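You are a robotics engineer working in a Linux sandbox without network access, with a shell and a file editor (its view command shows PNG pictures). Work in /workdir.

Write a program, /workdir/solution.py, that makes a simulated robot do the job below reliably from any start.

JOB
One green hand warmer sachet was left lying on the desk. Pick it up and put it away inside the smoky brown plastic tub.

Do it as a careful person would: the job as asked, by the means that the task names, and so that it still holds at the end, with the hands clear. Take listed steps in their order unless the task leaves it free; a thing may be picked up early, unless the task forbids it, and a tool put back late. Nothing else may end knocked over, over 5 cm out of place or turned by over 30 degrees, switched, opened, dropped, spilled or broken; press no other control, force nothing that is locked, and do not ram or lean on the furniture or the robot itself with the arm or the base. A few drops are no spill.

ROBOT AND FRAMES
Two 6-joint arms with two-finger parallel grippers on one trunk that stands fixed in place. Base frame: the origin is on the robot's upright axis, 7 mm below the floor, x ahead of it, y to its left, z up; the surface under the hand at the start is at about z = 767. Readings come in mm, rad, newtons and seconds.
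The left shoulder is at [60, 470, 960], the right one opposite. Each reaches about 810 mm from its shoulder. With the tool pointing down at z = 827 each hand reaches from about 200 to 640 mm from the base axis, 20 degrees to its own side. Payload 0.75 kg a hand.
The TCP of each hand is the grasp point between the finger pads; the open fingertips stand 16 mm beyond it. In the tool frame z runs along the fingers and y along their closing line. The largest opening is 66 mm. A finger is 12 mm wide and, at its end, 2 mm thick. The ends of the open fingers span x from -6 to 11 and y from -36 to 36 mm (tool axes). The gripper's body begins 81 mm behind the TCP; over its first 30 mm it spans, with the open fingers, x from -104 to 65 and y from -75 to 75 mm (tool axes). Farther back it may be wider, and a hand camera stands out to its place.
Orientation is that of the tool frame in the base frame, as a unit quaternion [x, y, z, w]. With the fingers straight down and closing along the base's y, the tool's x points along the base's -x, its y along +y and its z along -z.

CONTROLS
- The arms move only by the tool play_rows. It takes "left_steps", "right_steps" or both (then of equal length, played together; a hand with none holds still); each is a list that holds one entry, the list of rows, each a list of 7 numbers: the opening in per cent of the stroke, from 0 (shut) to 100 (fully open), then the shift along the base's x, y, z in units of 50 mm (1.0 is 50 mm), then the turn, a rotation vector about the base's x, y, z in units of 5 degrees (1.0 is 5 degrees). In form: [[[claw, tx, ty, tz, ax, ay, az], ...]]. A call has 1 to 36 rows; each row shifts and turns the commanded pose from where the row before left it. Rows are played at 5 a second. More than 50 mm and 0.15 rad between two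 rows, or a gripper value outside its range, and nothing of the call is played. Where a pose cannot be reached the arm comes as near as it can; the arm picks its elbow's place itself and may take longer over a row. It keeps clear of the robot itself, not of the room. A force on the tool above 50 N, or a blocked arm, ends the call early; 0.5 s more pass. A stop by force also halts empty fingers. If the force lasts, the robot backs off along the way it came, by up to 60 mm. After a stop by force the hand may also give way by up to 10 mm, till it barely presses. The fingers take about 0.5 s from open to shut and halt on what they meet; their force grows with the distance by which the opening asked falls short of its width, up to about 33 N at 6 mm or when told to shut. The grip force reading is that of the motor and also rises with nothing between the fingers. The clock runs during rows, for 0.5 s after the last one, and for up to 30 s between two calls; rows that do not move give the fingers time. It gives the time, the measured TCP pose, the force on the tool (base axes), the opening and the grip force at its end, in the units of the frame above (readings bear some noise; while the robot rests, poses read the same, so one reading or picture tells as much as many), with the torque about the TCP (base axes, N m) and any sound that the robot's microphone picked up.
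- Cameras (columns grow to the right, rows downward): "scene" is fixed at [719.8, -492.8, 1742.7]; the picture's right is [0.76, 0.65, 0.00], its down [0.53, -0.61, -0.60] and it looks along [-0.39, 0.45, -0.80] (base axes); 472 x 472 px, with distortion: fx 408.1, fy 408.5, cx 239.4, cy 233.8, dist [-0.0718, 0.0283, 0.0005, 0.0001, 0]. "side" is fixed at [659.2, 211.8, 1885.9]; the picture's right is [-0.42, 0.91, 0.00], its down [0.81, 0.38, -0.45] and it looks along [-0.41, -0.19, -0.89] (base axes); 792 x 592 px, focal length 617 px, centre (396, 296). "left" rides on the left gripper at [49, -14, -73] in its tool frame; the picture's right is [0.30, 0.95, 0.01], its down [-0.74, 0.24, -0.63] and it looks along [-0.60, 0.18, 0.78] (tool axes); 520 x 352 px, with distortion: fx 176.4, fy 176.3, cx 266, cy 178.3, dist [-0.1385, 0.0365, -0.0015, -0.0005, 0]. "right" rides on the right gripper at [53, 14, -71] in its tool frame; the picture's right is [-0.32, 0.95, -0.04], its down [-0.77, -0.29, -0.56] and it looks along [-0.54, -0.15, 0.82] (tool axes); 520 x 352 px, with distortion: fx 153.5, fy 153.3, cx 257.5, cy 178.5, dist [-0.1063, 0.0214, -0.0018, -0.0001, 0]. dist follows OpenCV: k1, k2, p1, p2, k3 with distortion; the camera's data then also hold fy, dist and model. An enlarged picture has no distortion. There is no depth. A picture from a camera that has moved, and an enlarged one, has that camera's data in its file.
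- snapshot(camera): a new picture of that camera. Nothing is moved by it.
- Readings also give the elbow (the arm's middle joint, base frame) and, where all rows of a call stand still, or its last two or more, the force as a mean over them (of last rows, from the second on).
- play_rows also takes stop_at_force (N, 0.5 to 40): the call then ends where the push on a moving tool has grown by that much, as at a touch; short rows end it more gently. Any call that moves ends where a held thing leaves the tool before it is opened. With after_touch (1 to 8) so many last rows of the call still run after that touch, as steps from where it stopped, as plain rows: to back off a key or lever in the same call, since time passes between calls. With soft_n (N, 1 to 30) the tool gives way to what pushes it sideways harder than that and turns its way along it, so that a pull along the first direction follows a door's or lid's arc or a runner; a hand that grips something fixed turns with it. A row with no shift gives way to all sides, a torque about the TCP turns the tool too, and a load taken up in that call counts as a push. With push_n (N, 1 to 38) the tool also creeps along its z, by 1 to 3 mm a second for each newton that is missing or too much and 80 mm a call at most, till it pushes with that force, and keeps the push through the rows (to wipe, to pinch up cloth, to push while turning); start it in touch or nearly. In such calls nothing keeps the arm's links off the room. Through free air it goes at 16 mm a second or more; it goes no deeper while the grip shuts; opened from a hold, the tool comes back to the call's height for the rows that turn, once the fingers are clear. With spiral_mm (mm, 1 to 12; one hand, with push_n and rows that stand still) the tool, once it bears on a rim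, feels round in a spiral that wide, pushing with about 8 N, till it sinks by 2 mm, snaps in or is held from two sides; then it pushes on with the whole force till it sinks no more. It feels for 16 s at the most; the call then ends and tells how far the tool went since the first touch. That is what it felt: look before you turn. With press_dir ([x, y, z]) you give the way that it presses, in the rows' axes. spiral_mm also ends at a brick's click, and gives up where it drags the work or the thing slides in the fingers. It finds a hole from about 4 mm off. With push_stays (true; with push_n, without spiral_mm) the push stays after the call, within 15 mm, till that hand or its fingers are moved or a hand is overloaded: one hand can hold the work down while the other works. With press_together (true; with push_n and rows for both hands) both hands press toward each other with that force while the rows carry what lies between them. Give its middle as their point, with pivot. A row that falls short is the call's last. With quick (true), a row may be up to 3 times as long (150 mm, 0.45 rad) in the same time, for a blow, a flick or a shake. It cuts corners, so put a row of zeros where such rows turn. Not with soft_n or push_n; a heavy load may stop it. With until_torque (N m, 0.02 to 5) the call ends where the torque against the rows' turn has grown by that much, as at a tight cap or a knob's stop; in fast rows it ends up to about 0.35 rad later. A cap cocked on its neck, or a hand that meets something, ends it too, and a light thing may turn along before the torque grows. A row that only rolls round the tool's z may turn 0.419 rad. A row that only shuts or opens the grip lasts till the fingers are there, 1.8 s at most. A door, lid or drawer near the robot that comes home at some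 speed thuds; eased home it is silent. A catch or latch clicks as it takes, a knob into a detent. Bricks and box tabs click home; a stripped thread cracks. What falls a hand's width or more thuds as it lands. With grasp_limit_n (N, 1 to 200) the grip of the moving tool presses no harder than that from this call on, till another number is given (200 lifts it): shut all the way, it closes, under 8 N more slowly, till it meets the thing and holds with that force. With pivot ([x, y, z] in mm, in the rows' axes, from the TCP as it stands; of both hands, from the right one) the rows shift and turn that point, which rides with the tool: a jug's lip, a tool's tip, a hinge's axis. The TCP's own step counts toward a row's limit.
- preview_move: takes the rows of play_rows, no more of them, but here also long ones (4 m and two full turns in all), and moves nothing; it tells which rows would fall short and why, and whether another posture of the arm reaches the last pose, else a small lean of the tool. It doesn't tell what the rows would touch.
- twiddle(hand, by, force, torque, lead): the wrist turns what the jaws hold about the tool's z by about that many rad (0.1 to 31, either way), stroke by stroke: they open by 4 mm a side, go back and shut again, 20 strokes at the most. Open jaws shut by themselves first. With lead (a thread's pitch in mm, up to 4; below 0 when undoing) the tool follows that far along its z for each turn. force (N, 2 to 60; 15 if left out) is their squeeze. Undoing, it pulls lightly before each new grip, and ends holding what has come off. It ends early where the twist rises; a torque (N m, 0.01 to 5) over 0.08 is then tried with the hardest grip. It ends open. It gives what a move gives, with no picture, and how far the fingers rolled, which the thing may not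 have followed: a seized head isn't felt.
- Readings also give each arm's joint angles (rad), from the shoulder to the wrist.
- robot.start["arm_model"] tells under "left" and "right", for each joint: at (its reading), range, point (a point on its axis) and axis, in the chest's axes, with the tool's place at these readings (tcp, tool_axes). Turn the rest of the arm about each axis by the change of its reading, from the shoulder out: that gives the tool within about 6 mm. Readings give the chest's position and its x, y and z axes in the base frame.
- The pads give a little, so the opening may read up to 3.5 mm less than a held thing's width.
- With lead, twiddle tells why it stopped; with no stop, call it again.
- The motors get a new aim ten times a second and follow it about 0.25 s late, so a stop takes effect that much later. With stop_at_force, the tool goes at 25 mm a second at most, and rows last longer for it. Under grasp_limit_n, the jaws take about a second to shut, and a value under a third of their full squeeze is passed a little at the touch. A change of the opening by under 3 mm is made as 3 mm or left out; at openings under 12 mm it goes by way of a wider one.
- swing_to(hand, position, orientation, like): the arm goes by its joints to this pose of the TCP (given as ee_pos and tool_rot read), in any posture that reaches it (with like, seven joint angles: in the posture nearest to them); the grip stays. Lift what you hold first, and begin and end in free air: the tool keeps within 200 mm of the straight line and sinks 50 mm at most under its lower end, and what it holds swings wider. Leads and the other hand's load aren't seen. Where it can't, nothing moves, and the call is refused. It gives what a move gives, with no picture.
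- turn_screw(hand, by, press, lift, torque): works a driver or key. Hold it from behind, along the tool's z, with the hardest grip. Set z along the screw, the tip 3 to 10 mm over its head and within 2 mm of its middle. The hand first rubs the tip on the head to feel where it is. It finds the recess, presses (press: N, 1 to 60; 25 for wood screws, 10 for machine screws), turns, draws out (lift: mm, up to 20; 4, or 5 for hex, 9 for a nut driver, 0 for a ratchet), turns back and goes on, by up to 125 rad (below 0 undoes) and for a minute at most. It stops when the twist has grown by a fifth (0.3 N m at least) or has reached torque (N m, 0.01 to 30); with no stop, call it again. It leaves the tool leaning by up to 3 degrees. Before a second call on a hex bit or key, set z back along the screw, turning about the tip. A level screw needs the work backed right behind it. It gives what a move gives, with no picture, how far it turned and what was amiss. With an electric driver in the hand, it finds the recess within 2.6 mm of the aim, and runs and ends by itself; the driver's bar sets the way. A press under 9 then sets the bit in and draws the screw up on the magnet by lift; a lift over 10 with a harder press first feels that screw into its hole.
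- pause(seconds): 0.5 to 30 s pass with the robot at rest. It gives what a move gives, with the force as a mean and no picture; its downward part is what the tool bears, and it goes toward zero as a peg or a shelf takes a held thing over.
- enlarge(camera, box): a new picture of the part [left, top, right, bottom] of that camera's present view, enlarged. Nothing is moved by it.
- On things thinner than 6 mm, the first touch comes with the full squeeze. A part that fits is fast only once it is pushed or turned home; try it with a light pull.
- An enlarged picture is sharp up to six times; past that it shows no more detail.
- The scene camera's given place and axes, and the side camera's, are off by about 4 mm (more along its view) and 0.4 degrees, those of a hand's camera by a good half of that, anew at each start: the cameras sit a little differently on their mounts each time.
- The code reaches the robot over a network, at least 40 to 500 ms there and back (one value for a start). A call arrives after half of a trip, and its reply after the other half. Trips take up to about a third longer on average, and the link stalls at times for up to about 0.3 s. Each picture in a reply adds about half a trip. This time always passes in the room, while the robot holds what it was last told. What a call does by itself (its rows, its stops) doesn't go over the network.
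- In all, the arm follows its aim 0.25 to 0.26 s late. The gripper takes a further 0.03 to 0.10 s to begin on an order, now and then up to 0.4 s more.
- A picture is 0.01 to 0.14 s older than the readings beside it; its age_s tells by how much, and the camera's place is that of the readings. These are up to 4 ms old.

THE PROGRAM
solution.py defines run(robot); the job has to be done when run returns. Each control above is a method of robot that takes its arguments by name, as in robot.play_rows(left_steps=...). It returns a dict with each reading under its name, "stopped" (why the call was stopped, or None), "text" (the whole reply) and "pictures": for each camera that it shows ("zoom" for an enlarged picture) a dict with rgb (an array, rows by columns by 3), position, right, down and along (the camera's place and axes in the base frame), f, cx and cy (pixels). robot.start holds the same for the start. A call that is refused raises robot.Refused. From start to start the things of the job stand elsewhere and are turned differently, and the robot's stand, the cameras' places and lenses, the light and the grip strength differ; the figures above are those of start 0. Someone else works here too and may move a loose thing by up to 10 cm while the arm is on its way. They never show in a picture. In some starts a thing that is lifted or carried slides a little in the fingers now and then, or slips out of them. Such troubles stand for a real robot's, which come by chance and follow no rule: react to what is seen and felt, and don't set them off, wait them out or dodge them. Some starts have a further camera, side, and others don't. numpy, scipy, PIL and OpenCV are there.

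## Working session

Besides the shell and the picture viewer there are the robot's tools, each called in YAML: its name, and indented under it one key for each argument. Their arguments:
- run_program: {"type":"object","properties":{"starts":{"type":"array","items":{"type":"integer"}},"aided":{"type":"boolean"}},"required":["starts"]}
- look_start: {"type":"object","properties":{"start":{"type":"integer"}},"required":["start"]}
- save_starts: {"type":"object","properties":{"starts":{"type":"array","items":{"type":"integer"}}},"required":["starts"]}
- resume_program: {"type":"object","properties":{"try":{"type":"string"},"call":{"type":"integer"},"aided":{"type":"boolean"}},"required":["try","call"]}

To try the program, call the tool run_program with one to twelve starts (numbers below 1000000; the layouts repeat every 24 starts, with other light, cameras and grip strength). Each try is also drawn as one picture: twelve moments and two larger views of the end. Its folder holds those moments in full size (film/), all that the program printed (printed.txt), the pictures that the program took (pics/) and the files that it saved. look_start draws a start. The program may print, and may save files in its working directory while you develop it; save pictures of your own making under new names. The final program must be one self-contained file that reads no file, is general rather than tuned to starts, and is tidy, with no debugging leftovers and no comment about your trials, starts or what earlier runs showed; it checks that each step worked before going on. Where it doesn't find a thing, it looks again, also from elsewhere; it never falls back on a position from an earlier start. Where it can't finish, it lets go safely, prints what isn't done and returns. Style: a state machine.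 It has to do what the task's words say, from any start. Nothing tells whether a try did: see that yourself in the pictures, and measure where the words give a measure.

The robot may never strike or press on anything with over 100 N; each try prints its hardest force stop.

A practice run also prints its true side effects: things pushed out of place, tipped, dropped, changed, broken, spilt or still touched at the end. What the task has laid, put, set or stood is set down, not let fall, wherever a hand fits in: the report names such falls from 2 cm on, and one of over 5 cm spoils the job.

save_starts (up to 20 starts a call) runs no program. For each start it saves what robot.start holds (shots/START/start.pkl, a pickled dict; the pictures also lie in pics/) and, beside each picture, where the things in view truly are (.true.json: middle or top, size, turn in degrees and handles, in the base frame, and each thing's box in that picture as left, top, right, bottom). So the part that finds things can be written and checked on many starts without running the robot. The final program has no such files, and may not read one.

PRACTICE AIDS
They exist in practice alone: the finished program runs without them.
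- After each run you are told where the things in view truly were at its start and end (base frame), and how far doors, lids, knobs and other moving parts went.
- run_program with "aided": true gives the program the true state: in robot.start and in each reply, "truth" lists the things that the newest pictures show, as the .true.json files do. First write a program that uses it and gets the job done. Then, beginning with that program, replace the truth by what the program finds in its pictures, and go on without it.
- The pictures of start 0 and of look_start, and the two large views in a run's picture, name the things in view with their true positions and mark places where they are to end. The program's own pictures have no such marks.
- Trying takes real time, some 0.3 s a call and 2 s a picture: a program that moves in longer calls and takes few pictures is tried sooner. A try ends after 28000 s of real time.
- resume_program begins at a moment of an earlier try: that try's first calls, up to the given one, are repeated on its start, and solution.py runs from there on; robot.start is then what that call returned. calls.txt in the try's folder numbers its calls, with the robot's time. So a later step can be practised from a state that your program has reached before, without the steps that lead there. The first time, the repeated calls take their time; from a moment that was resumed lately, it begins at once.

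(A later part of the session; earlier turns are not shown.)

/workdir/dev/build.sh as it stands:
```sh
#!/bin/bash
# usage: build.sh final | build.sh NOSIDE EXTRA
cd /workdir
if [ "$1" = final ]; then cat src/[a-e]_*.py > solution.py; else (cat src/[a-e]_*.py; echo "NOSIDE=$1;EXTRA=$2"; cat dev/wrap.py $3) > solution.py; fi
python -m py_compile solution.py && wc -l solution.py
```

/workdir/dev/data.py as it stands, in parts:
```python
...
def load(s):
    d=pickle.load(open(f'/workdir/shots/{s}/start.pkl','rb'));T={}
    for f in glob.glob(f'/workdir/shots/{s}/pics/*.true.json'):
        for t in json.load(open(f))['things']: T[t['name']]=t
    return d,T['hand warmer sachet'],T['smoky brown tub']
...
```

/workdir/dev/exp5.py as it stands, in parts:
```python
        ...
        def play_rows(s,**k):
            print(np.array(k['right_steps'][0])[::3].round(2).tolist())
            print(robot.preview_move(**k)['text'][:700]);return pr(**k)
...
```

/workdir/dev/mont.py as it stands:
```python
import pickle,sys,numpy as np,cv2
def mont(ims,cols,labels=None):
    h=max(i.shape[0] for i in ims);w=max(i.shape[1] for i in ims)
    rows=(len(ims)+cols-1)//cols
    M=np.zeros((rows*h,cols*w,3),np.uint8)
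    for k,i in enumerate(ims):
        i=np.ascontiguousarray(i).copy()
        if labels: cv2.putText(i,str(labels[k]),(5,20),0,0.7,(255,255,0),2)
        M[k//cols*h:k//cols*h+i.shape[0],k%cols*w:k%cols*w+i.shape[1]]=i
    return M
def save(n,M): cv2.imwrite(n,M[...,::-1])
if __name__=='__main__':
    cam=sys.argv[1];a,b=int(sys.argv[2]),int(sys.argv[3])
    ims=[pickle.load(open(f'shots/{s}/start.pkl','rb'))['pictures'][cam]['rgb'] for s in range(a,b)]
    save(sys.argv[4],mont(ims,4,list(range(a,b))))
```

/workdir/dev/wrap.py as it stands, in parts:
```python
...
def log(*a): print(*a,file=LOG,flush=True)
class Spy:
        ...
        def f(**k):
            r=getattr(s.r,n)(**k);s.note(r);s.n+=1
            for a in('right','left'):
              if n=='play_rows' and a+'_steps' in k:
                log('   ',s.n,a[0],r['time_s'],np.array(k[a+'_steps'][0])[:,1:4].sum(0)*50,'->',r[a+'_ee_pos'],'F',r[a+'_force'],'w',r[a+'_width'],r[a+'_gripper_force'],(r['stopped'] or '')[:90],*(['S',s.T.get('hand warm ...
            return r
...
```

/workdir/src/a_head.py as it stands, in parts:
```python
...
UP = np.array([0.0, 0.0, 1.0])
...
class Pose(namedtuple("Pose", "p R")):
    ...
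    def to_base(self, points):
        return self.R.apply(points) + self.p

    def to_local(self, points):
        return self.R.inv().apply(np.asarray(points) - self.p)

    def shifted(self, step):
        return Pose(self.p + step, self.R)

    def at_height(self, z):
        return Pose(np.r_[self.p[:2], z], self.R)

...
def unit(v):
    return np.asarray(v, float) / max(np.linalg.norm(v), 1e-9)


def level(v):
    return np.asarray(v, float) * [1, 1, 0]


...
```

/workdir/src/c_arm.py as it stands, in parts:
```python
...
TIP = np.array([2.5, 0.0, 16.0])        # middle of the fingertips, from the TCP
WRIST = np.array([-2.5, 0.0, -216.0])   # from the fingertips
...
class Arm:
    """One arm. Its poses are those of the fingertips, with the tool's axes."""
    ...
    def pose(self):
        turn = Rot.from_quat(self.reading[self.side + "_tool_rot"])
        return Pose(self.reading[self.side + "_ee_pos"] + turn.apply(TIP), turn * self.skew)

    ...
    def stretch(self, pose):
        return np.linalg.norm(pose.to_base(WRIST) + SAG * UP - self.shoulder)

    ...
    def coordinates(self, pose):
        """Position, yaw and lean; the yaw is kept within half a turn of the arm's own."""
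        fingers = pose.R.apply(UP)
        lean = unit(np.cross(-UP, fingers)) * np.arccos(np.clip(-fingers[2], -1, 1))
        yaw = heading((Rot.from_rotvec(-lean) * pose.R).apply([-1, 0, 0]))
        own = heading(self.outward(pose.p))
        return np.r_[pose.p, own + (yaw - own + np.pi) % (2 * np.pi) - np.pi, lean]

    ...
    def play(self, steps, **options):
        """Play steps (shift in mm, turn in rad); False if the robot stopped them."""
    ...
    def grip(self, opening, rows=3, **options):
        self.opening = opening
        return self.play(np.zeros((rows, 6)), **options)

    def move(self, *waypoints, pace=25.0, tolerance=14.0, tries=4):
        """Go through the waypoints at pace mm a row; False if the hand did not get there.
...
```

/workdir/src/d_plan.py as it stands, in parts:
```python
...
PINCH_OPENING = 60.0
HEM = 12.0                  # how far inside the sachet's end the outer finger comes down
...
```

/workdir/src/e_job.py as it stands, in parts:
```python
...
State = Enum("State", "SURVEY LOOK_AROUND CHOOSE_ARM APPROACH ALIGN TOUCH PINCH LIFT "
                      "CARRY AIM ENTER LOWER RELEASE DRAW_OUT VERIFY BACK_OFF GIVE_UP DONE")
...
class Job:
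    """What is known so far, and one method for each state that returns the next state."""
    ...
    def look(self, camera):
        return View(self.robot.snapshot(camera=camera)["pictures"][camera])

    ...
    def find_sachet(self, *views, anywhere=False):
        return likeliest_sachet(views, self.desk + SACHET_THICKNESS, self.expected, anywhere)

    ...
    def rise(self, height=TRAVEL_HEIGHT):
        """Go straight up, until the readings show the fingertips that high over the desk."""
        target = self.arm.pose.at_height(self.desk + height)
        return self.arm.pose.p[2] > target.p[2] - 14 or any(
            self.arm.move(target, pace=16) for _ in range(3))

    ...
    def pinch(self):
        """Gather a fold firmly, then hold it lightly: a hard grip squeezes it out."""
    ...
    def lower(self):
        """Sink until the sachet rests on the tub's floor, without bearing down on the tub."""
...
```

View /workdir/dev/m.png

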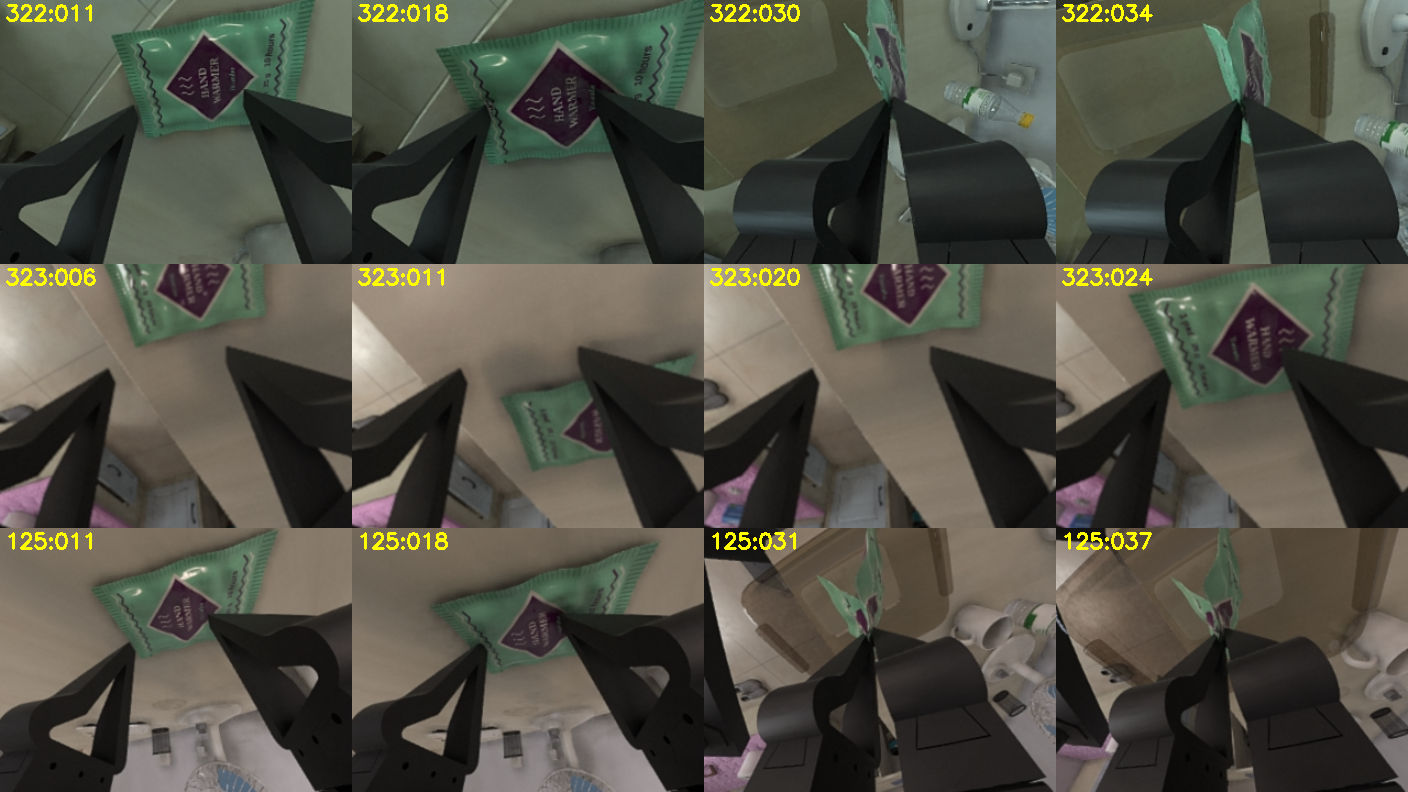

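```bash
cd /workdir && for r in 004 005 006 007 008 011; do d=$(ls -d runs/${r}_* | head -1); echo "## $r"; grep -h -A2 '^VAR=' $d/solution.py | grep -e dict -e VAR | cut -c1-330; cat runs/${r}_*/printed.txt runs/${r}_*/log.txt 2>/dev/null | grep '^RES' | dev/sq 100 | sort -k2,3 | awk 'NR<=26'; done
```

```text
## 004
## 005
## 006
## 007
## 008
VAR=[dict(ax='L',op=66,off=0,lim=200,cl=0),dict(ax='L',op=66,off=0,lim=5,cl=0),dict(ax='L',op=66,off=0,lim=200,cl=4),
     dict(ax='L',op=60,off=22,lim=200,cl=0),dict(ax='L',op=60,off=22,lim=5,cl=0),dict(ax='L',op=60,off=22,lim=200,cl=4),
     dict(ax='S',op=66,off=0,lim=200,cl=0),dict(ax='S',op=66,off=0,lim=5,cl=0),dict(ax='S',op=66,off=0,lim=200,cl=4)]
RES 0 MISS 1 w 0 0 gf 23.6 tilt 55 [39. -2. 20.] [105. 2. 78.] [105. 2. 78.]
RES 0 MISS 1 w 0 0 gf 25.9 tilt 55 [43. -3. 22.] [106. 2. 73.] [106. 2. 73.]
RES 0 OK 6 w 1.4 1 gf 29.9 tilt 10 [-1. -6. -0.] [0. 2. 24.] [23. 2. 16.]
RES 0 OK 6 w 1.4 1 gf 33.4 tilt 20 [-6. 4. 0.] [-0. 1. 6.] [5. -1. 7.]
RES 0 OK 6 w 1.6 0.9 gf 32.6 tilt 10 [9. -8. -3.] [6. -9. -4.] [-1. -8. 18.]
RES 0 OK 6 w 1.8 1.6 gf 11 tilt 55 [-3. 11. 0.] [1. 0. 3.] [2. 7. 25.]
RES 0 OK 6 w 1.8 1.8 gf 22.5 tilt 30 [-6. 0. 6.] [-10. 1. 2.] [-10. -0. -0.]
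RES 0 OK 6 w 6.5 1.4 gf 29.7 tilt 10 [-4. 3. -5.] [-10. -3. -11.] [-13. -1. -3.]
RES 0 SLIP 4 w 2.5 0 gf 0 tilt 10 [11. 37. -6.] [2. 3. 15.] [6. -2. 20.]
RES 0 SLIP 5 w 3.2 0 gf 0 tilt 15 [-5. 7. -3.] [-9. 2. 2.] [-11. -7. 16.]
RES 1 MISS 1 w 0 0 gf 0 tilt 55 [47. -5. 23.] [106. 3. 73.] [106. 3. 73.]
RES 1 MISS 1 w 0 0 gf 7.1 tilt 55 [53. -16. 23.] [122. -26. 71.] [122. -26. 71.]
RES 1 MISS 1 w 1.8 0 gf 0.1 tilt 55 [24. -1. 15.] [69. 8. 43.] [69. 8. 43.]
RES 1 MISS 1 w 46.8 0 gf 25.8 tilt 10 [20. -16. -17.] [43. -1. 99.] [43. -1. 99.]
RES 1 MISS 1 w 57.4 30.7 gf 0.1 tilt 10 [16. -3. -4.] [24. 1. 29.] [24. 1. 29.]
RES 1 MISS 1 w 59.8 31 gf 0 tilt 10 [1. 7. -5.] [9. 4. 111.] [9. 4. 111.]
RES 1 OK 6 w 1.8 1.8 gf 4.6 tilt 55 [10. -9. 8.] [19. 5. 22.] [3. 2. 34.]
RES 1 OK 6 w 21.2 2.2 gf 7.6 tilt 55 [7. -9. 5.] [5. -7. 5.] [9. 5. 9.]
RES 1 OK 6 w 21.8 1.9 gf 11.5 tilt 10 [-1. 5. -2.] [-3. 5. 1.] [2. -3. 9.]
RES 1 SLIP 4 w 16.4 0 gf 1.1 tilt 15 [-3. 5. -2.] [-2. 4. -1.] [1. 3. 1.]
RES 2 MISS 1 w 3.6 3.6 gf 0.1 tilt 55 [46. -13. 26.] [105. -6. 71.] [105. -6. 71.]
RES 2 MISS 1 w 3.8 3.8 gf 0 tilt 55 [4. 15. 1.] [85. 22. 53.] [85. 22. 53.]
RES 2 MISS 1 w 4 3.6 gf 0 tilt 15 [-16. -79. 1.] [57. -58. 99.] [57. -58. 99.]
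RES 2 MISS 1 w 6.4 5 gf 0.8 tilt 15 [-2. 8. -2.] [2. 6. 2.] [2. 6. 2.]
RES 2 OK 6 w 5 4.7 gf 2.4 tilt 10 [-0. -8. -1.] [3. -5. 8.] [0. -5. 8.]
RES 2 OK 6 w 5.3 4.1 gf 3 tilt 10 [-5. -5. -3.] [-4. 9. 10.] [-1. 4. 12.]
## 011
VAR=[(38.,9.),(56.,-18.),(46.,9.),(60.,-8.)]
RES 38 9 0 hang 47 [-12. 4.] w 13.1 0 14s: 6 10 19 LOST
RES 38 9 0 hang 68 [-8. -25.] w 5.8 0 2s: LOST LOST
RES 38 9 0 hang 84 [3. -33.] w 1.2 0 6s: 38 LOST LOST
RES 38 9 1 hang 53 [-4. -19.] w 2 1.6 28s: 27 28 27 28 26 26 26
RES 38 9 1 hang 62 [-6. -25.] w 1.6 1.6 25s: 26 27 25 24 25 26 26
RES 38 9 1 hang 76 [1. 29.] w 0 0 2s: LOST LOST
RES 46 9 0 hang 59 [-17. 31.] w 1.6 1.8 25s: 26 18 17 17 18 20 20
RES 46 9 0 hang 59 [-5. 26.] w 1.6 2 28s: 23 22 21 21 22 21 21
RES 46 9 0 hang 69 [-4. -29.] w 9.7 1.9 30s: 19 17 19 18 20 20 20
RES 46 9 1 hang 58 [-7. 29.] w 1.7 0 15s: 27 35 33 LOST
RES 46 9 1 hang 61 [-4. 23.] w 2.2 1.9 28s: 29 32 38 33 34 34 34
RES 46 9 1 hang 83 [24. 25.] w 13.3 0.3 7s: 32 LOST LOST
RES 56 -18 0 hang 81 [-2. 48.] w 1.8 0 2s: LOST LOST
RES 56 -18 0 hang 88 [-6. -50.] w 1 1.7 29s: 35 37 38 37 39 51 51
RES 56 -18 0 hang 93 [4. 54.] w 1.8 1.5 26s: 32 32 32 32 32 33 33
RES 56 -18 1 hang 82 [-0. 49.] w 0.8 0 3s: LOST LOST
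RES 56 -18 1 hang 87 [6. 54.] w 11.1 0 4s: 41 LOST
RES 56 -18 1 hang 96 [-2. 57.] w 1.8 1.5 29s: 35 34 34 34 34 33 33
RES 60 -8 0 hang 63 [-7. 33.] w 1.8 1.8 29s: 18 22 17 26 27 22 22
RES 60 -8 0 hang 69 [-2. 34.] w 4.9 1.7 27s: 16 18 17 17 15 14 14
RES 60 -8 0 hang 71 [2. 41.] w 1.5 1.8 26s: 21 22 23 23 23 23 23
RES 60 -8 1 hang 27 [-15. -24.] w 3.1 0 29s: 17 18 31 31 28 23 23
RES 60 -8 1 hang 73 [0. 33.] w 3.2 0 26s: 23 24 30 26 27 LOST LOST
RES 60 -8 1 hang 80 [4. 43.] w 2.1 2.4 26s: 0 2 0 4 2 1 1
```

```bash
cd /workdir && cat > dev/exp13.py <<'EOF'
def fold(robot,arm):
    t=robot.T['hand warmer sachet'];c=np.array(t['corners'],float);q=arm.pose.to_local(t['centre'])
    return np.linalg.norm(q+TIP),q
def run(robot):
    global PINCH_OPENING,HEM,PRESS
    robot=Spy(robot);job=Job(robot);T=lambda:robot.T['hand warmer sachet'];S=lambda:np.array(T()['centre'],float)
    home=None;names=list(VAR);k0=int(S()[0])%len(names);st=State.SURVEY;out=open('res.txt','w')
    for name in names[k0:]+names[:k0]:
        V=VAR[name];PINCH_OPENING=V.get('op',60.);HEM=V.get('hem',12.);PRESS=dict(PRESS,push_n=7)
        for n in range(20):
            st=getattr(job,st.name.lower())()
            if st in(State.PINCH,State.GIVE_UP,State.LOOK_AROUND):break
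        if st is not State.PINCH: print('no pinch',*PATH[-5:]);return
        arm=job.arm;s0=arm.pose.to_local(S());z0=arm.pose.p[2]
        if home is None: home=S()+25*unit(level(np.array([800,0,0])-S()))
        PRESS=dict(PRESS,push_n=V.get('push',7));log('VARIANT',name)
        V.get('do',Job.pinch)(job)
        w=arm.width;dz=arm.pose.p[2]-z0;job.rise(110);h,q=fold(robot,arm);h2=0
        if S()[2]>job.desk+30:
            for k in range(V.get('hold',1)):
                robot.pause(seconds=4);arm.grip(0,1)
            h2=fold(robot,arm)[0]
        print(name,'s0',s0[:2].round(),'tilt %.0f dz %.0f w %.1f>%.1f f %.0f hang %d %d'%(np.degrees(np.linalg.norm(arm.coordinates(arm.pose)[4:])),dz,w,arm.width,arm.reading[arm.side+'_gripper_force'],h,h2),q.round(),file=out,flush=True)
        if S()[2]>job.desk+30:
            g=arm.pose.shifted(level(home-S()))
            arm.move(g.at_height(job.desk+80),g.at_height(job.desk+24),pace=14,tolerance=8)
        arm.grip(12,1,grasp_limit_n=200);arm.grip(66,2);job.rise(110)
        if S()[2]>job.desk+45:
            print('SNAG',file=out,flush=True);arm.grip(0,5);arm.grip(66,2)
        job.expected=S();job.sachet=job.find_sachet(arm.look()) or job.sachet;st=State.APPROACH
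def harder(job):
    job.arm.grip(PINCH_OPENING,10,**PRESS);job.pinch()
def slow(job):
    arm=job.arm;arm.opening=12
    arm.reading=arm.robot.play_rows(**{arm.side+'_steps':[[[100*o/66,0,0,0,0,0,0] for o in np.linspace(PINCH_OPENING-4,12,12)]]},grasp_limit_n=200,**PRESS);job.pinch()
def nopress(job):
    job.arm.grip(12,2,grasp_limit_n=200,**PRESS);job.arm.grip(0,5,grasp_limit_n=6);job.arm.grip(0,2)
VAR=dict(base={},op66=dict(op=66.),mid=dict(op=66.,hem=24.),hem5=dict(op=66.,hem=6.),push15=dict(push=15,do=harder),push3=dict(push=2,do=harder),slow=dict(do=slow),nopress=dict(do=nopress))
EOF
dev/build.sh 1 0 dev/exp13.py
```

```text
1021 solution.py
```

run_program:
  starts: [322,323,125,316,142,318]
  aided: true

```text
start 322: the program ran to its end; ended at 434 s after 222 calls; force stops 0; side effects: none; picture: runs/031_start322/film.png
truly, at the start (base frame, mm): hand warmer sachet middle [520.0, -122.0, 758.0], turned -169.0 degrees; smoky brown tub middle [446.0, 72.0, 816.0], turned -139.0 degrees
truly, at the end (base frame, mm): hand warmer sachet middle [618.0, -139.0, 763.0]; smoky brown tub middle [446.0, 72.0, 816.0], turned -139.0 degrees; mug middle [764.0, -20.0, 802.0], turned -60.0 degrees; side unit top drawer middle [613.0, 9.0, 614.0], slid to 0.0 (shut 0.0, open 360.0); desk fan speed dial middle [991.0, -8.0, 802.0], turned to 0.0 degrees (shut 0.0, open 120.0); water bottle middle [885.0, 190.0, 861.0], turned -117.0 degrees; lid middle [885.0, 190.0, 965.0], turned -117.0 degrees; desk fan vanes middle [1011.0, 12.0, 1020.0], turned to 0.0 degrees (shut 0.0, open 180.0)
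truly, parts that move: side unit top drawer slides from 0 (shut) to 360 (open) mm: 0 at the start, 0 to 0 on the way, 0 at the end; side unit middle drawer slides from 0 (shut) to 360 (open) mm: 0 at the start, 0 to 0 on the way, 0 at the end; desk fan speed dial turns from 0 (shut) to 120 (open) degrees: 0 at the start, 0 to 0 on the way, 0 at the end; desk fan vanes turns from 0 (shut) to 180 (open) degrees: 0 at the start, 0 to 0 on the way, 0 at the end

start 323: the program ran to its end; ended at 379 s after 201 calls; force stops 0; side effects: none; picture: runs/031_start323/film.png
truly, at the start (base frame, mm): hand warmer sachet middle [496.0, -67.0, 767.0], turned -53.0 degrees; smoky brown tub middle [415.0, 89.0, 825.0], turned 32.0 degrees
truly, at the end (base frame, mm): hand warmer sachet middle [514.0, -55.0, 769.0]; smoky brown tub middle [415.0, 89.0, 825.0], turned 32.0 degrees; mug middle [681.0, 81.0, 811.0], turned -160.0 degrees; side unit top drawer middle [580.0, 21.0, 623.0], slid to 0.0 (shut 0.0, open 360.0); water bottle middle [766.0, 182.0, 870.0], turned -61.0 degrees; lid middle [766.0, 182.0, 974.0], turned -61.0 degrees
truly, parts that move: side unit top drawer slides from 0 (shut) to 360 (open) mm: 0 at the start, 0 to 0 on the way, 0 at the end; side unit middle drawer slides from 0 (shut) to 360 (open) mm: 0 at the start, 0 to 0 on the way, 0 at the end; desk fan speed dial turns from 0 (shut) to 120 (open) degrees: 0 at the start, 0 to 0 on the way, 0 at the end; kitchen scale tare button slides from 0 (shut) to 2 (open) mm: -0 at the start, -0 to -0 on the way, -0 at the end

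start 125: the program ran to its end; ended at 388 s after 201 calls; force stops 0; side effects: none; picture: runs/031_start125/film.png
truly, at the start (base frame, mm): hand warmer sachet middle [615.0, -165.0, 772.0], turned -166.0 degrees; smoky brown tub middle [418.0, -29.0, 830.0], turned -134.0 degrees
truly, at the end (base frame, mm): hand warmer sachet middle [545.0, -152.0, 775.0]; smoky brown tub middle [418.0, -29.0, 830.0], turned -134.0 degrees; mug middle [699.0, -1.0, 816.0], turned -135.0 degrees; side unit top drawer middle [586.0, -54.0, 628.0], slid to 0.0 (shut 0.0, open 360.0); water bottle middle [844.0, 84.0, 875.0], turned -19.0 degrees; lid middle [844.0, 84.0, 979.0], turned -19.0 degrees; desk fan speed dial middle [962.0, -93.0, 816.0], turned to 0.0 degrees (shut 0.0, open 120.0)
truly, parts that move: side unit top drawer slides from 0 (shut) to 360 (open) mm: 0 at the start, 0 to 0 on the way, 0 at the end; desk fan speed dial turns from 0 (shut) to 120 (open) degrees: 0 at the start, 0 to 0 on the way, 0 at the end; desk fan vanes turns from 0 (shut) to 180 (open) degrees: 0 at the start, 0 to 0 on the way, 0 at the end; side unit middle drawer slides from 0 (shut) to 360 (open) mm: 0 at the start, 0 to 0 on the way, 0 at the end

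start 316: the program ran to its end; ended at 66 s after 42 calls; force stops 0; side effects: none; picture: runs/031_start316/film.png
truly, at the start (base frame, mm): hand warmer sachet middle [603.0, -202.0, 760.0], turned 97.0 degrees; smoky brown tub middle [432.0, -48.0, 818.0], turned -36.0 degrees
truly, at the end (base frame, mm): hand warmer sachet middle [634.0, -182.0, 763.0]; smoky brown tub middle [432.0, -48.0, 818.0], turned -36.0 degrees; mug middle [696.0, 23.0, 804.0], turned -94.0 degrees; side unit top drawer middle [574.0, -16.0, 615.0], slid to 0.0 (shut 0.0, open 360.0); desk fan speed dial middle [952.0, -33.0, 804.0], turned to 0.0 degrees (shut 0.0, open 120.0); desk fan vanes middle [972.0, -13.0, 1022.0], turned to 0.0 degrees (shut 0.0, open 180.0); lid middle [818.0, 185.0, 967.0], turned -49.0 degrees; water bottle middle [818.0, 185.0, 863.0], turned -49.0 degrees; desk fan middle [1001.0, 16.0, 956.0], turned -45.0 degrees
truly, parts that move: side unit top drawer slides from 0 (shut) to 360 (open) mm: 0 at the start, 0 to 0 on the way, 0 at the end; desk fan speed dial turns from 0 (shut) to 120 (open) degrees: 0 at the start, 0 to 0 on the way, 0 at the end; side unit middle drawer slides from 0 (shut) to 360 (open) mm: 0 at the start, 0 to 0 on the way, 0 at the end; desk fan vanes turns from 0 (shut) to 180 (open) degrees: 0 at the start, 0 to 0 on the way, 0 at the end
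no pinch pin app ! bac !

start 142: the program ran to its end; ended at 64 s after 38 calls; force stops 0; side effects: none; picture: runs/031_start142/film.png
truly, at the start (base frame, mm): hand warmer sachet middle [634.0, -131.0, 772.0], turned -23.0 degrees; smoky brown tub middle [478.0, 21.0, 830.0], turned 125.0 degrees
truly, at the end (base frame, mm): hand warmer sachet middle [674.0, -55.0, 776.0]; smoky brown tub middle [478.0, 21.0, 830.0], turned 125.0 degrees
truly, parts that move: side unit top drawer slides from 0 (shut) to 360 (open) mm: 0 at the start, 0 to 0 on the way, 0 at the end; desk fan speed dial turns from 0 (shut) to 120 (open) degrees: 0 at the start, 0 to 0 on the way, 0 at the end; side unit middle drawer slides from 0 (shut) to 360 (open) mm: 0 at the start, 0 to 0 on the way, 0 at the end; desk fan vanes turns from 0 (shut) to 180 (open) degrees: 0 at the start, 0 to 0 on the way, 0 at the end
no pinch bac sur cho ! R

start 318: the program ran to its end; ended at 286 s after 164 calls; force stops 0; side effects: none; picture: runs/031_start318/film.png
truly, at the start (base frame, mm): hand warmer sachet middle [580.0, -242.0, 771.0], turned 160.0 degrees; smoky brown tub middle [467.0, -32.0, 828.0], turned 36.0 degrees
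truly, at the end (base frame, mm): hand warmer sachet middle [606.0, -269.0, 773.0]; smoky brown tub middle [467.0, -32.0, 828.0], turned 36.0 degrees
truly, parts that move: side unit top drawer slides from 0 (shut) to 360 (open) mm: 0 at the start, 0 to 0 on the way, 0 at the end; desk fan speed dial turns from 0 (shut) to 120 (open) degrees: 0 at the start, 0 to 0 on the way, 0 at the end; desk fan vanes turns from 0 (shut) to 180 (open) degrees: 0 at the start, 0 to 0 on the way, 0 at the end
no pinch app ! bac sur !
```

```bash
cd /workdir && grep '' runs/031_*/res.txt | sed 's/runs.031_start//; s/.res.txt:/ /' | dev/sq 110 | sort -k2,2 -s; grep -h FAIL runs/031_start{316,142,318}/log.txt | uniq -c; tail -22 runs/031_start316/log.txt | dev/sq 230; tail -16 runs/031_start318/log.txt | dev/sq 230
```

```text
125 base s0 [0. 14.] tilt 1 dz 0 w 5.9>2 f 4 hang 26 26 [-2. 9. 9.]
318 base s0 [-3. 0.] tilt 8 dz -1 w 7.7>4.8 f 4 hang 15 18 [-3. 3. -0.]
322 base s0 [-3. -17.] tilt 19 dz 0 w 5.1>5.1 f 4 hang 29 29 [1. -6. 13.]
323 base s0 [2. 22.] tilt 6 dz 0 w 1.9>1.9 f 11 hang 29 28 [-2. 5. 13.]
125 hem5 s0 [-1. -8.] tilt 1 dz -0 w 12.5>5.9 f 7 hang 20 21 [-7. 8. 3.]
316 hem5 s0 [-4. 14.] tilt 13 dz -0 w 2.1>1.6 f 7 hang 24 24 [-8. 3. 8.]
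322 hem5 s0 [0. 6.] tilt 21 dz -0 w 13.8>13.6 f 6 hang 10 10 [6. -0. -10.]
323 hem5 s0 [-1. 15.] tilt 18 dz -0 w 1.9>1.9 f 6 hang 25 26 [-11. 7. 7.]
125 mid s0 [1. 0.] tilt 3 dz 0 w 0.3>0 f 14 hang 126 0 [31. -38. 100.]
142 mid s0 [2. -4.] tilt 48 dz -0 w 2>2 f 5 hang 26 24 [6. 0. 9.]
322 mid s0 [5. -7.] tilt 28 dz -1 w 7.6>7.4 f 6 hang 7 7 [4. -1. -14.]
323 mid s0 [-0. 0.] tilt 23 dz 0 w 8.7>4.3 f 7 hang 15 14 [1. 2. -1.]
125 nopress s0 [1. 18.] tilt 2 dz -0 w 1.7>1.7 f 11 hang 24 23 [-3. 10. 6.]
318 nopress s0 [-1. 14.] tilt 2 dz -0 w 10.6>1.9 f 6 hang 36 48 [2. -10. 19.]
322 nopress s0 [1. 12.] tilt 26 dz -0 w 10.1>1.6 f 8 hang 37 37 [12. 5. 18.]
323 nopress s0 [-1. 13.] tilt 22 dz -0 w 11.2>1.9 f 6 hang 13 13 [-3. 7. -4.]
125 op66 s0 [1. 8.] tilt 2 dz 0 w 12.5>0 f 22 hang 118 0 [16. -3. 101.]
318 op66 s0 [-7. 2.] tilt 1 dz 0 w 13.8>7 f 5 hang 11 11 [-12. 1. -9.]
322 op66 s0 [-11. 2.] tilt 29 dz -2 w 13.6>11.5 f 4 hang 14 14 [-12. -1. -6.]
323 op66 s0 [-1. 12.] tilt 28 dz 1 w 7.8>1.9 f 8 hang 26 26 [-14. 5. 8.]
125 push15 s0 [1. -11.] tilt 6 dz -0 w 5.6>2 f 4 hang 20 20 [-1. 4. 4.]
318 push15 s0 [1. -19.] tilt 7 dz -0 w 1.6>1.6 f 6 hang 24 24 [3. -6. 7.]
322 push15 s0 [0. -9.] tilt 26 dz -0 w 16.1>14.3 f 5 hang 20 20 [-2. -5. 4.]
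323 push15 s0 [-2. 10.] tilt 25 dz 0 w 3.7>1.9 f 5 hang 24 23 [-12. 7. 5.]
125 push3 s0 [4. -5.] tilt 1 dz -0 w 11.2>5 f 4 hang 25 24 [6. 3. 8.]
318 push3 s0 [1. -12.] tilt 2 dz -0 w 1.9>1.9 f 8 hang 28 29 [7. -8. 10.]
322 push3 s0 [5. -9.] tilt 36 dz -1 w 14>14.5 f 8 hang 13 13 [1. -3. -3.]
323 push3 s0 [-3. 17.] tilt 16 dz 0 w 6.8>1.9 f 6 hang 23 23 [-6. 6. 6.]
125 slow s0 [0. 5.] tilt 7 dz -0 w 1.7>1.7 f 6 hang 23 40 [0. 6. 7.]
318 slow s0 [-5. -14.] tilt 14 dz 1 w 1.9>1.9 f 5 hang 30 32 [9. -8. 11.]
322 slow s0 [-2. -12.] tilt 28 dz 1 w 8.5>2.1 f 7 hang 17 33 [-0. -7. -0.]
323 slow s0 [-2. 10.] tilt 18 dz -0 w 2.2>1.9 f 5 hang 26 26 [-3. 4. 11.]
      1   FAIL the way to the sachet is blocked
      1   FAIL the hand is stuck
      1   FAIL the sachet lies out of reach
      1   FAIL neither arm can get at both sachet and tub
      1   FAIL the sachet lies out of reach
      1   FAIL the sachet was not found
APPROACH
 26 r 49.6 [5.5 3.6 -20.2] -> [622.9 -178.3 971] F [-0.9 -0.6 -7.2] w 59.6 0.1 S [634 -182 763] T [432 -48 818]
 27 r 52.1 [-0.2 0.5 -108.2] -> [627.5 -179.8 917.6] F [-4.9 -2.5 4.8] w 59.6 0 S [634 -182 763] T [432 -48 818]
 28 r 53.4 [-4.8 2. -54.8] -> [627.5 -179.8 917.6] F [-4.6 -2.2 4.1] w 59.6 0.1 S [634 -182 763] T [432 -48 818]
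 29 r 55.1 [-4.8 2. -54.8] -> [627.5 -180 917.6] F [-12.2 -5.3 -3.1] w 59.6 0 stopped in row 3 (hand): the arm was blocked; the commanded pose is now the measured S [634 -182 763] T [432 -48 818]
 FAIL the way to the sachet is blocked
 grasp [624. -172.3 759.5] [76.9 24.3 -5.7 0. ] [-1. 0.2 0. ] err [4.5 -3.3 142.5]
BACK_OFF
 30 r 56.3 [0. 0. 0.] -> [627.6 -180.2 917.5] F [-13.7 -5.1 -4] w 39.6 0.1 S [634 -182 763] T [432 -48 818]
 31 r 57.1 [-2.5 -1.3 62.8] -> [627.6 -180.2 917.5] F [-13.1 -5.3 -3.5] w 39.6 0.1 S [634 -182 763] T [432 -48 818]
 32 r 57.9 [-2.5 -1.3 62.8] -> [627.6 -180.2 917.5] F [-13.3 -5.7 -4.4] w 39.6 0.2 S [634 -182 763] T [432 -48 818]
 33 r 58.8 [-2.5 -1.3 62.8] -> [627.6 -180.2 917.5] F [-13.2 -5 -3.7] w 39.6 0 S [634 -182 763] T [432 -48 818]
 34 r 59.6 [-2.5 -1.3 62.8] -> [627.6 -180.5 915.8] F [-15.2 -7.6 -5.4] w 39.6 0 S [634 -182 763] T [432 -48 818]
 35 r 60.6 [-2.5 -1. 64.5] -> [627.7 -178.5 908] F [7.2 3 -3] w 39.6 0 S [634 -182 763] T [432 -48 818]
 36 r 61.4 [-2.6 -3. 72.3] -> [628 -179.6 907.8] F [-19.3 -7.1 -9.7] w 39.6 0.1 S [634 -182 763] T [432 -48 818]
 37 r 62.2 [-2.9 -1.9 72.5] -> [628.6 -179.1 909.8] F [6.3 2.3 -3.6] w 39.6 0.1 S [634 -182 763] T [432 -48 818]
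 38 r 63 [-3.5 -2.4 70.5] -> [630.7 -179.8 911.8] F [-20.4 -7.5 -12.8] w 39.6 0 S [634 -182 763] T [432 -48 818]
 39 r 63.8 [-5.6 -1.7 68.5] -> [630.2 -178 915.2] F [5.9 2.8 -4.4] w 39.6 0 S [634 -182 763] T [432 -48 818]
 40 r 64.8 [-5.1 -3.5 65.1] -> [630.6 -178 920.1] F [-10.1 -3.2 -8] w 39.6 0 S [634 -182 763] T [432 -48 818]
 41 r 65.6 [-5.5 -3.5 60.2] -> [630.7 -177.6 919.4] F [-4.7 -2.3 -7.5] w 39.6 0.1 S [634 -182 763] T [432 -48 818]
 42 r 66.4 [-5.6 -3.9 60.9] -> [632.1 -177.2 921.1] F [-14.2 -5 -10.6] w 39.6 0 S [634 -182 763] T [432 -48 818]
 FAIL the hand is stuck
 154 r 269.4 [0. 0. 0.] -> [608.7 -265.5 798.9] F [-11.6 -5 0] w 12.2 0.2 S [614 -275 775] T [467 -32 828]
 155 r 271.4 [0. 0. 0.] -> [608.7 -265.5 798.9] F [-11.8 -4.5 -1.6] w 65.9 0.1 S [610 -273 773] T [467 -32 828]
 156 r 273.6 [-0.9 -0.3 90.6] -> [608.7 -265.3 868.4] F [32.3 11.3 -0.2] w 65.9 0.1 S [606 -269 773] T [467 -32 828]
 157 r 274.8 [-0.9 -0.5 21.1] -> [608 -264.7 890.3] F [35.5 13 1.7] w 65.9 0.1 S [606 -269 773] T [467 -32 828]
 sachet 158 None
APPROACH
 FAIL the sachet lies out of reach
BACK_OFF
 159 r 276.7 [0. 0. 0.] -> [606.9 -265.1 889.9] F [-0.7 0.7 -6.3] w 40 0.2 S [606 -269 773] T [467 -32 828]
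 160 r 279 [-2.5 -1. 99.2] -> [609.5 -264.6 989.4] F [32.2 11.4 6.8] w 40 0 S [606 -269 773] T [467 -32 828]
 161 r 283.4 [-327. -205.3 156.7] -> [286.3 -468.9 1171.5] F [10.6 1.4 8.1] w 40 0.1 S [606 -269 773] T [467 -32 828]
SURVEY
 sachet 162 None
 tub [457.7 -25.2 763.6] 37 0.54
 sachet 164 None
 FAIL the sachet was not found
```

```bash
cd /workdir && python - <<'EOF'
import glob,sys,cv2;sys.path.insert(0,'dev')
from mont import *
fs=sorted(glob.glob('runs/031_start318/pics/*.png'))[-4:-2]+sorted(glob.glob('runs/031_start316/film/*'))[-3:]
print(fs)
ims=[cv2.imread(f)[...,::-1] for f in fs];ims=[cv2.resize(i,None,fx=400/i.shape[0],fy=400/i.shape[0]) for i in ims]
save('dev/m.png',mont(ims,3,[f[-18:] for f in fs]))
EOF
sed -n '/VARIANT/,/^APPROACH/p' runs/031_start316/log.txt | dev/sq 130; grep '  grasp' runs/031_start316/log.txt
cat > dev/exp14.py <<'EOF'
def run(robot):
    r=robot.pause(seconds=.5);print(r['right_joint angles'],r['right_elbow'],r['right_ee_pos'],r['right_tool_rot'])
    for d in(-.25,.25):
        rows=[[[90,0,0,d,0,0,0]]*5]
        print(robot.preview_move(right_steps=rows)['text'][:600])
        r=robot.play_rows(right_steps=rows);print(r['text'][:330].split('time_s')[0],r['right_joint angles'],r['right_ee_pos'])
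EOF
dev/build.sh 1 0 dev/exp14.py
```

```text
['runs/031_start318/pics/185_right.png', 'runs/031_start318/pics/189_scene.png', 'runs/031_start316/film/09_55s.png', 'runs/031_start316/film/10_66s.png', 'runs/031_start316/film/11_66s.png']
VARIANT hem5
PINCH
 13 r 22.5 [0. 0. 0.] -> [593 -201.4 774.8] F [19.2 8.5 3.7] w 11.5 0.1 stopped in row 2 (hand): the held thing left the tool; the
 14 r 25.3 [0. 0. 0.] -> [599.5 -196.6 774.3] F [5.1 1.8 13] w 2.1 7.9 S [610 -196 765] T [432 -48 818]
 15 r 27.5 [-0.2 -0.1 106.3] -> [590.9 -201.8 840.5] F [33.3 14.6 -2.7] w 1.8 7.5 S [594 -203 816] T [432 -48 818]
 16 r 28.9 [8.4 5.1 40.1] -> [599.8 -196.4 876.3] F [14.6 6.8 -4.2] w 1.8 7.3 S [605 -196 852] T [432 -48 818]
 18 r 34.3 [0. 0. 0.] -> [599.9 -196.2 877.1] F [-0.9 -0.2 -9.2] w 1.6 6.9 S [605 -195 853] T [432 -48 818]
 19 r 36.9 [17.9 12.7 -82.6] -> [621.8 -184.8 824.9] F [-3.7 -2.5 3.4] w 1.6 6.6 S [629 -183 801] T [432 -48 818]
 20 r 38.3 [-4. 1.3 -30.4] -> [616.6 -183.3 791.9] F [-31 -14.9 2] w 1.6 6.5 S [628 -183 776] T [432 -48 818]
 21 r 39.1 [0. 0. 0.] -> [616.6 -183 791.8] F [-5.8 -3.3 4.4] w 11.7 0 S [632 -182 768] T [432 -48 818]
 22 r 40.3 [0. 0. 0.] -> [616.2 -182.3 792.4] F [-22.1 -9.4 2.8] w 65.5 0 S [634 -182 763] T [432 -48 818]
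 23 r 42.3 [-1. -0.5 87.8] -> [613.2 -182.9 851.6] F [12.6 5.5 -6.5] w 65.5 0.1 S [634 -182 763] T [432 -48 818]
 24 r 43.7 [2. 0.1 28.6] -> [617.2 -181.4 883] F [29.4 12.8 -1] w 65.5 0 S [634 -182 763] T [432 -48 818]
 sachet 25 [640.5 -176.1 759.5] share 0.97 tips [4.3 39. ]
APPROACH
  grasp [ 581.3 -201.9  764. ] [-83.5   9.9   1.1  -0. ] [-1.  -0.1 -0. ] err [  2.1 -35.4  77. ]
  grasp [ 583.1 -196.8  761.9] [-83.5   9.9   1.1  -0. ] [-1.  -0.1 -0. ] err [ 3.  -4.3 21.8]
  grasp [ 624.  -172.3  759.5] [76.9 24.3 -5.7  0. ] [-1.   0.2  0. ] err [  4.5  -3.3 142.5]
989 solution.py
```

View /workdir/dev/m.png

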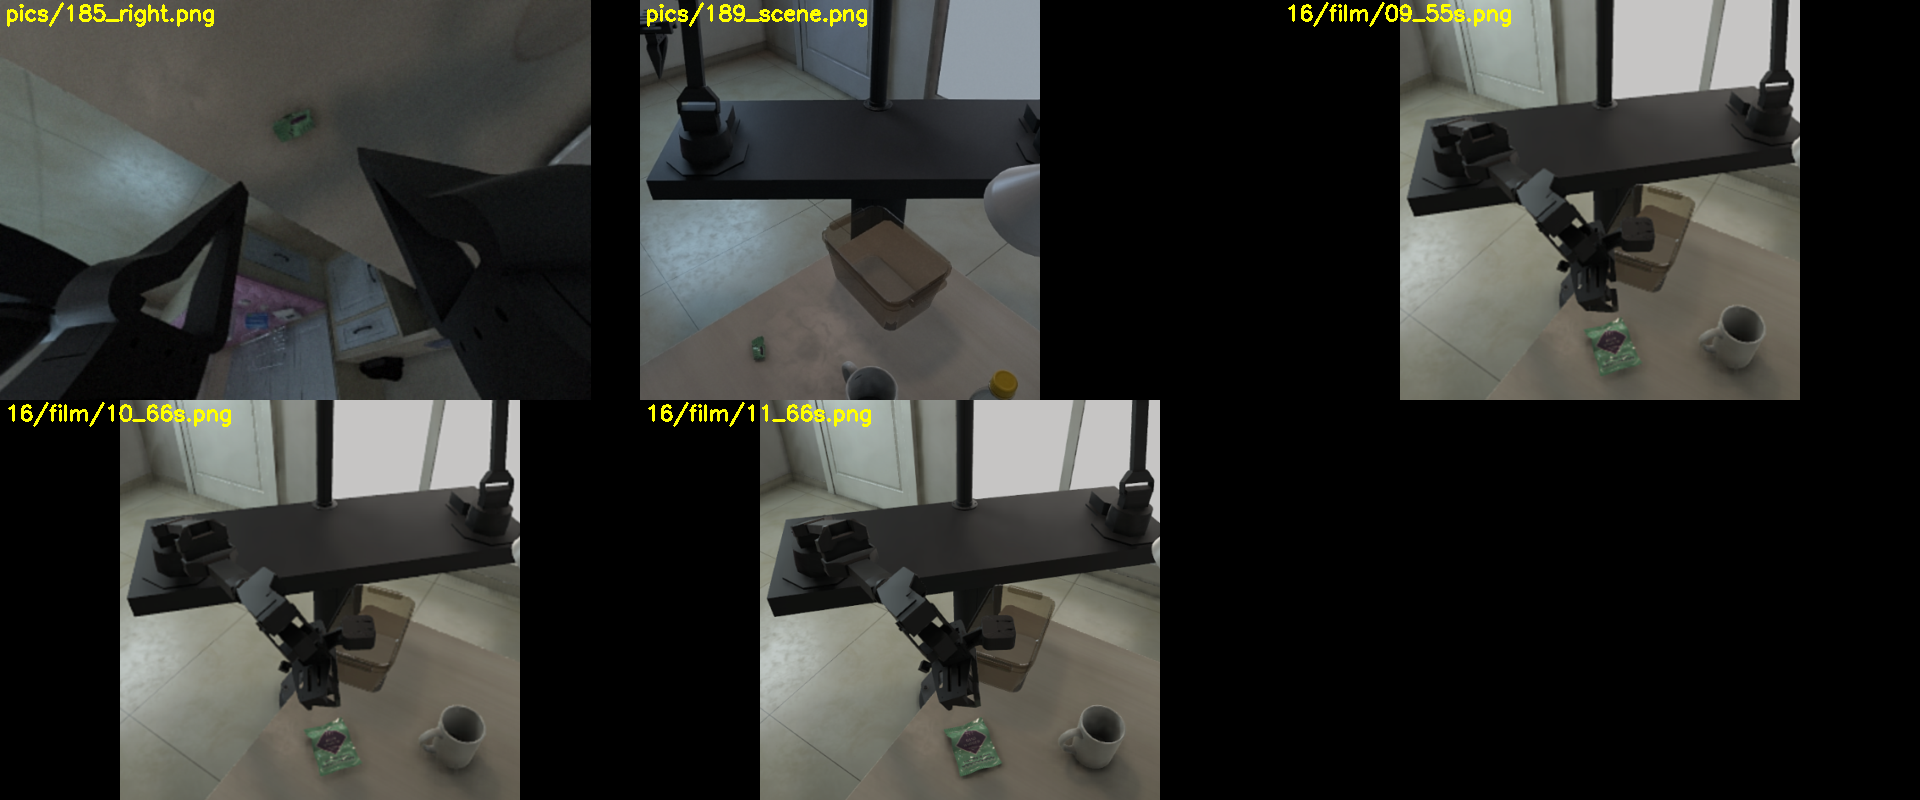

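resume_program:
  try: "031_start316"
  call: 27
  aided: true

```text
start 316: the program ran to its end; ended at 57 s after 5 calls; force stops 0; side effects: none; picture: runs/032_start316/film.png
truly, at the start (base frame, mm): hand warmer sachet middle [603.0, -202.0, 760.0], turned 97.0 degrees; smoky brown tub middle [432.0, -48.0, 818.0], turned -36.0 degrees
truly, at the end (base frame, mm): hand warmer sachet middle [634.0, -182.0, 763.0]; smoky brown tub middle [432.0, -48.0, 818.0], turned -36.0 degrees; mug middle [696.0, 23.0, 804.0], turned -94.0 degrees; side unit top drawer middle [574.0, -16.0, 615.0], slid to 0.0 (shut 0.0, open 360.0); desk fan speed dial middle [952.0, -33.0, 804.0], turned to 0.0 degrees (shut 0.0, open 120.0); desk fan vanes middle [972.0, -13.0, 1022.0], turned to 0.0 degrees (shut 0.0, open 180.0); lid middle [818.0, 185.0, 967.0], turned -49.0 degrees; water bottle middle [818.0, 185.0, 863.0], turned -49.0 degrees; desk fan middle [1001.0, 16.0, 956.0], turned -45.0 degrees
truly, parts that move: side unit top drawer slides from 0 (shut) to 360 (open) mm: 0 at the start, 0 to 0 on the way, 0 at the end; desk fan speed dial turns from 0 (shut) to 120 (open) degrees: 0 at the start, 0 to 0 on the way, 0 at the end; side unit middle drawer slides from 0 (shut) to 360 (open) mm: 0 at the start, 0 to 0 on the way, 0 at the end; desk fan vanes turns from 0 (shut) to 180 (open) degrees: 0 at the start, 0 to 0 on the way, 0 at the end
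[0.36, 1.23, 0.0, 0.019, 0.368, 1.637, -0.942] [343.0, -362.8, 1003.9] [627.7, -180.0, 917.7] [-0.618, 0.755, 0.137, 0.171]
every row is in reach
 [0.36, 1.23, 0.0, 0.019, 0.368, 1.637, -0.942] [627.7, -180.0, 917.6]
every row is in reach
 [0.36, 1.23, 0.0, 0.019, 0.368, 1.637, -0.942] [627.7, -180.0, 917.6]
```

```bash
cd /workdir && cat > dev/exp14.py <<'EOF'
def run(robot):
    arm=Arm.__new__(Arm);arm.robot=robot;arm.side='right';arm.skew=Rot.identity();arm.opening=60;arm.shoulder=np.array(SH)
    def S(t): print(t,arm.pose.p,'%.0f/%.0f'%(np.linalg.norm(arm.pose.to_base(WRIST)-arm.shoulder),arm.stretch(arm.pose)),arm.reading['right_joint angles'][1::2],(arm.reading['stopped'] or '')[:60])
    arm.reading=robot.pause(seconds=.5);S('start')
    for k in range(2):
        d=unit(arm.shoulder-arm.pose.to_base(WRIST))
        arm.play([np.r_[d*10,0,0,0]]*3+[np.zeros(6)]);S('in');print(arm.reading['text'].split('time_s')[0][:300])
    arm.move(arm.pose.shifted(60*UP));S('up')
EOF
python - <<'EOF' >> dev/exp14.py
import pickle,numpy as np
d=pickle.load(open('/workdir/shots/4/start.pkl','rb'));print('SH=',np.add(d['chest position'],d['arm_model']['right']['point'][1]).tolist());import sys;print(d['arm_model']['right'],file=sys.stderr)
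EOF
dev/build.sh 1 0 dev/exp14.py
```

```text
992 solution.py{'at': [0.42778, -0.06754, 0.0, 1.63084, -0.00087, 1.58895, 0.42499], 'range': [[-3.05433, 3.05433], [-1.81514, 1.22173], [0.0, 0.0], [0.03491, 3.10669], [-3.05433, 3.05433], [-1.8326, 2.19911], [-3.05433, 3.05433]], 'point': [[60.0, -470.0, -48.0], [60.0, -470.0, 0.0], [60.0, -470.0, 0.0], [95.7, -453.7, 303.3], [277.6, -370.8, 304.8], [368.6, -329.3, 305.5], [367.6, -329.8, 200.8]], 'axis': [[0.0, 0.0, 1.0], [-0.4149, 0.9099, 0.0], [0.0, 0.0, 0.0], [-0.4149, 0.9099, 0.0], [0.9099, 0.4149, 0.0074], [-0.4149, 0.9099, -0.001], [-0.0094, -0.0054, -0.9999]], 'slides': [False, False, False, False, False, False, False], 'tcp': [366.8, -330.4, 105.8], 'tool_axes': [[-1.0, -0.0019, 0.0087], [-0.002, 1.0, -0.0053], [-0.0087, -0.0054, -0.9999]]}
```

resume_program:
  try: "031_start316"
  call: 27
  aided: true

```text
start 316: the program ran to its end; ended at 61 s after 7 calls; force stops 0; side effects: none; picture: runs/033_start316/film.png
truly, at the start (base frame, mm): hand warmer sachet middle [603.0, -202.0, 760.0], turned 97.0 degrees; smoky brown tub middle [432.0, -48.0, 818.0], turned -36.0 degrees
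truly, at the end (base frame, mm): hand warmer sachet middle [634.0, -182.0, 763.0]; smoky brown tub middle [432.0, -48.0, 818.0], turned -36.0 degrees; mug middle [696.0, 23.0, 804.0], turned -94.0 degrees; desk fan vanes middle [972.0, -13.0, 1022.0], turned to 0.0 degrees (shut 0.0, open 180.0); desk fan speed dial middle [952.0, -33.0, 804.0], turned to 0.0 degrees (shut 0.0, open 120.0); lid middle [818.0, 185.0, 967.0], turned -49.0 degrees; water bottle middle [818.0, 185.0, 863.0], turned -49.0 degrees; desk fan middle [1001.0, 16.0, 956.0], turned -45.0 degrees
truly, parts that move: desk fan speed dial turns from 0 (shut) to 120 (open) degrees: 0 at the start, 0 to 0 on the way, 0 at the end; desk fan vanes turns from 0 (shut) to 180 (open) degrees: 0 at the start, 0 to 0 on the way, 0 at the end; kitchen scale tare button slides from 0 (shut) to 2 (open) mm: -0 at the start, -0 to -0 on the way, -0 at the end
start [ 628.7 -175.5  902.2] 604/613 [1.23, 0.019, 1.637] 
in [ 628.7 -175.5  902.1] 604/613 [1.23, 0.019, 1.637] 

in [ 628.7 -175.5  902.1] 604/613 [1.23, 0.019, 1.637] 

up [ 631.8 -175.7  968.5] 604/616 [1.127, 0.019, 1.637]
```

```bash
cd /workdir && tail -1 dev/exp14.py > /tmp/sh && cat > dev/exp14.py <<'EOF'
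def run(robot):
    arm=Arm.__new__(Arm);arm.robot=robot;arm.side='right';arm.skew=Rot.identity();arm.opening=60;arm.shoulder=np.array(SH)
    def S(t): print(t,arm.reading['time_s'],arm.pose.p,'%.0f'%(np.linalg.norm(arm.pose.to_base(WRIST)-arm.shoulder)),arm.reading['right_joint angles'][1::2],arm.reading['right_force'],[l[:250] for l in arm.reading['text'].split('\n') if not l.startswith(('left_','right_','chest','time_s','truth')) and l.strip()][:3])
    arm.reading=robot.pause(seconds=.5);S('start')
    for k in range(4):
        d=unit(arm.shoulder-arm.pose.to_base(WRIST))
        arm.play([np.r_[d*10,0,0,0]]*3+[np.zeros(6)]);S('in')
        if arm.reading['right_joint angles'][3]>.3: break
    arm.move(arm.pose.shifted(60*UP));S('up')
EOF
cat /tmp/sh >> dev/exp14.py; dev/build.sh 1 0 dev/exp14.py
```

```text
993 solution.py
```

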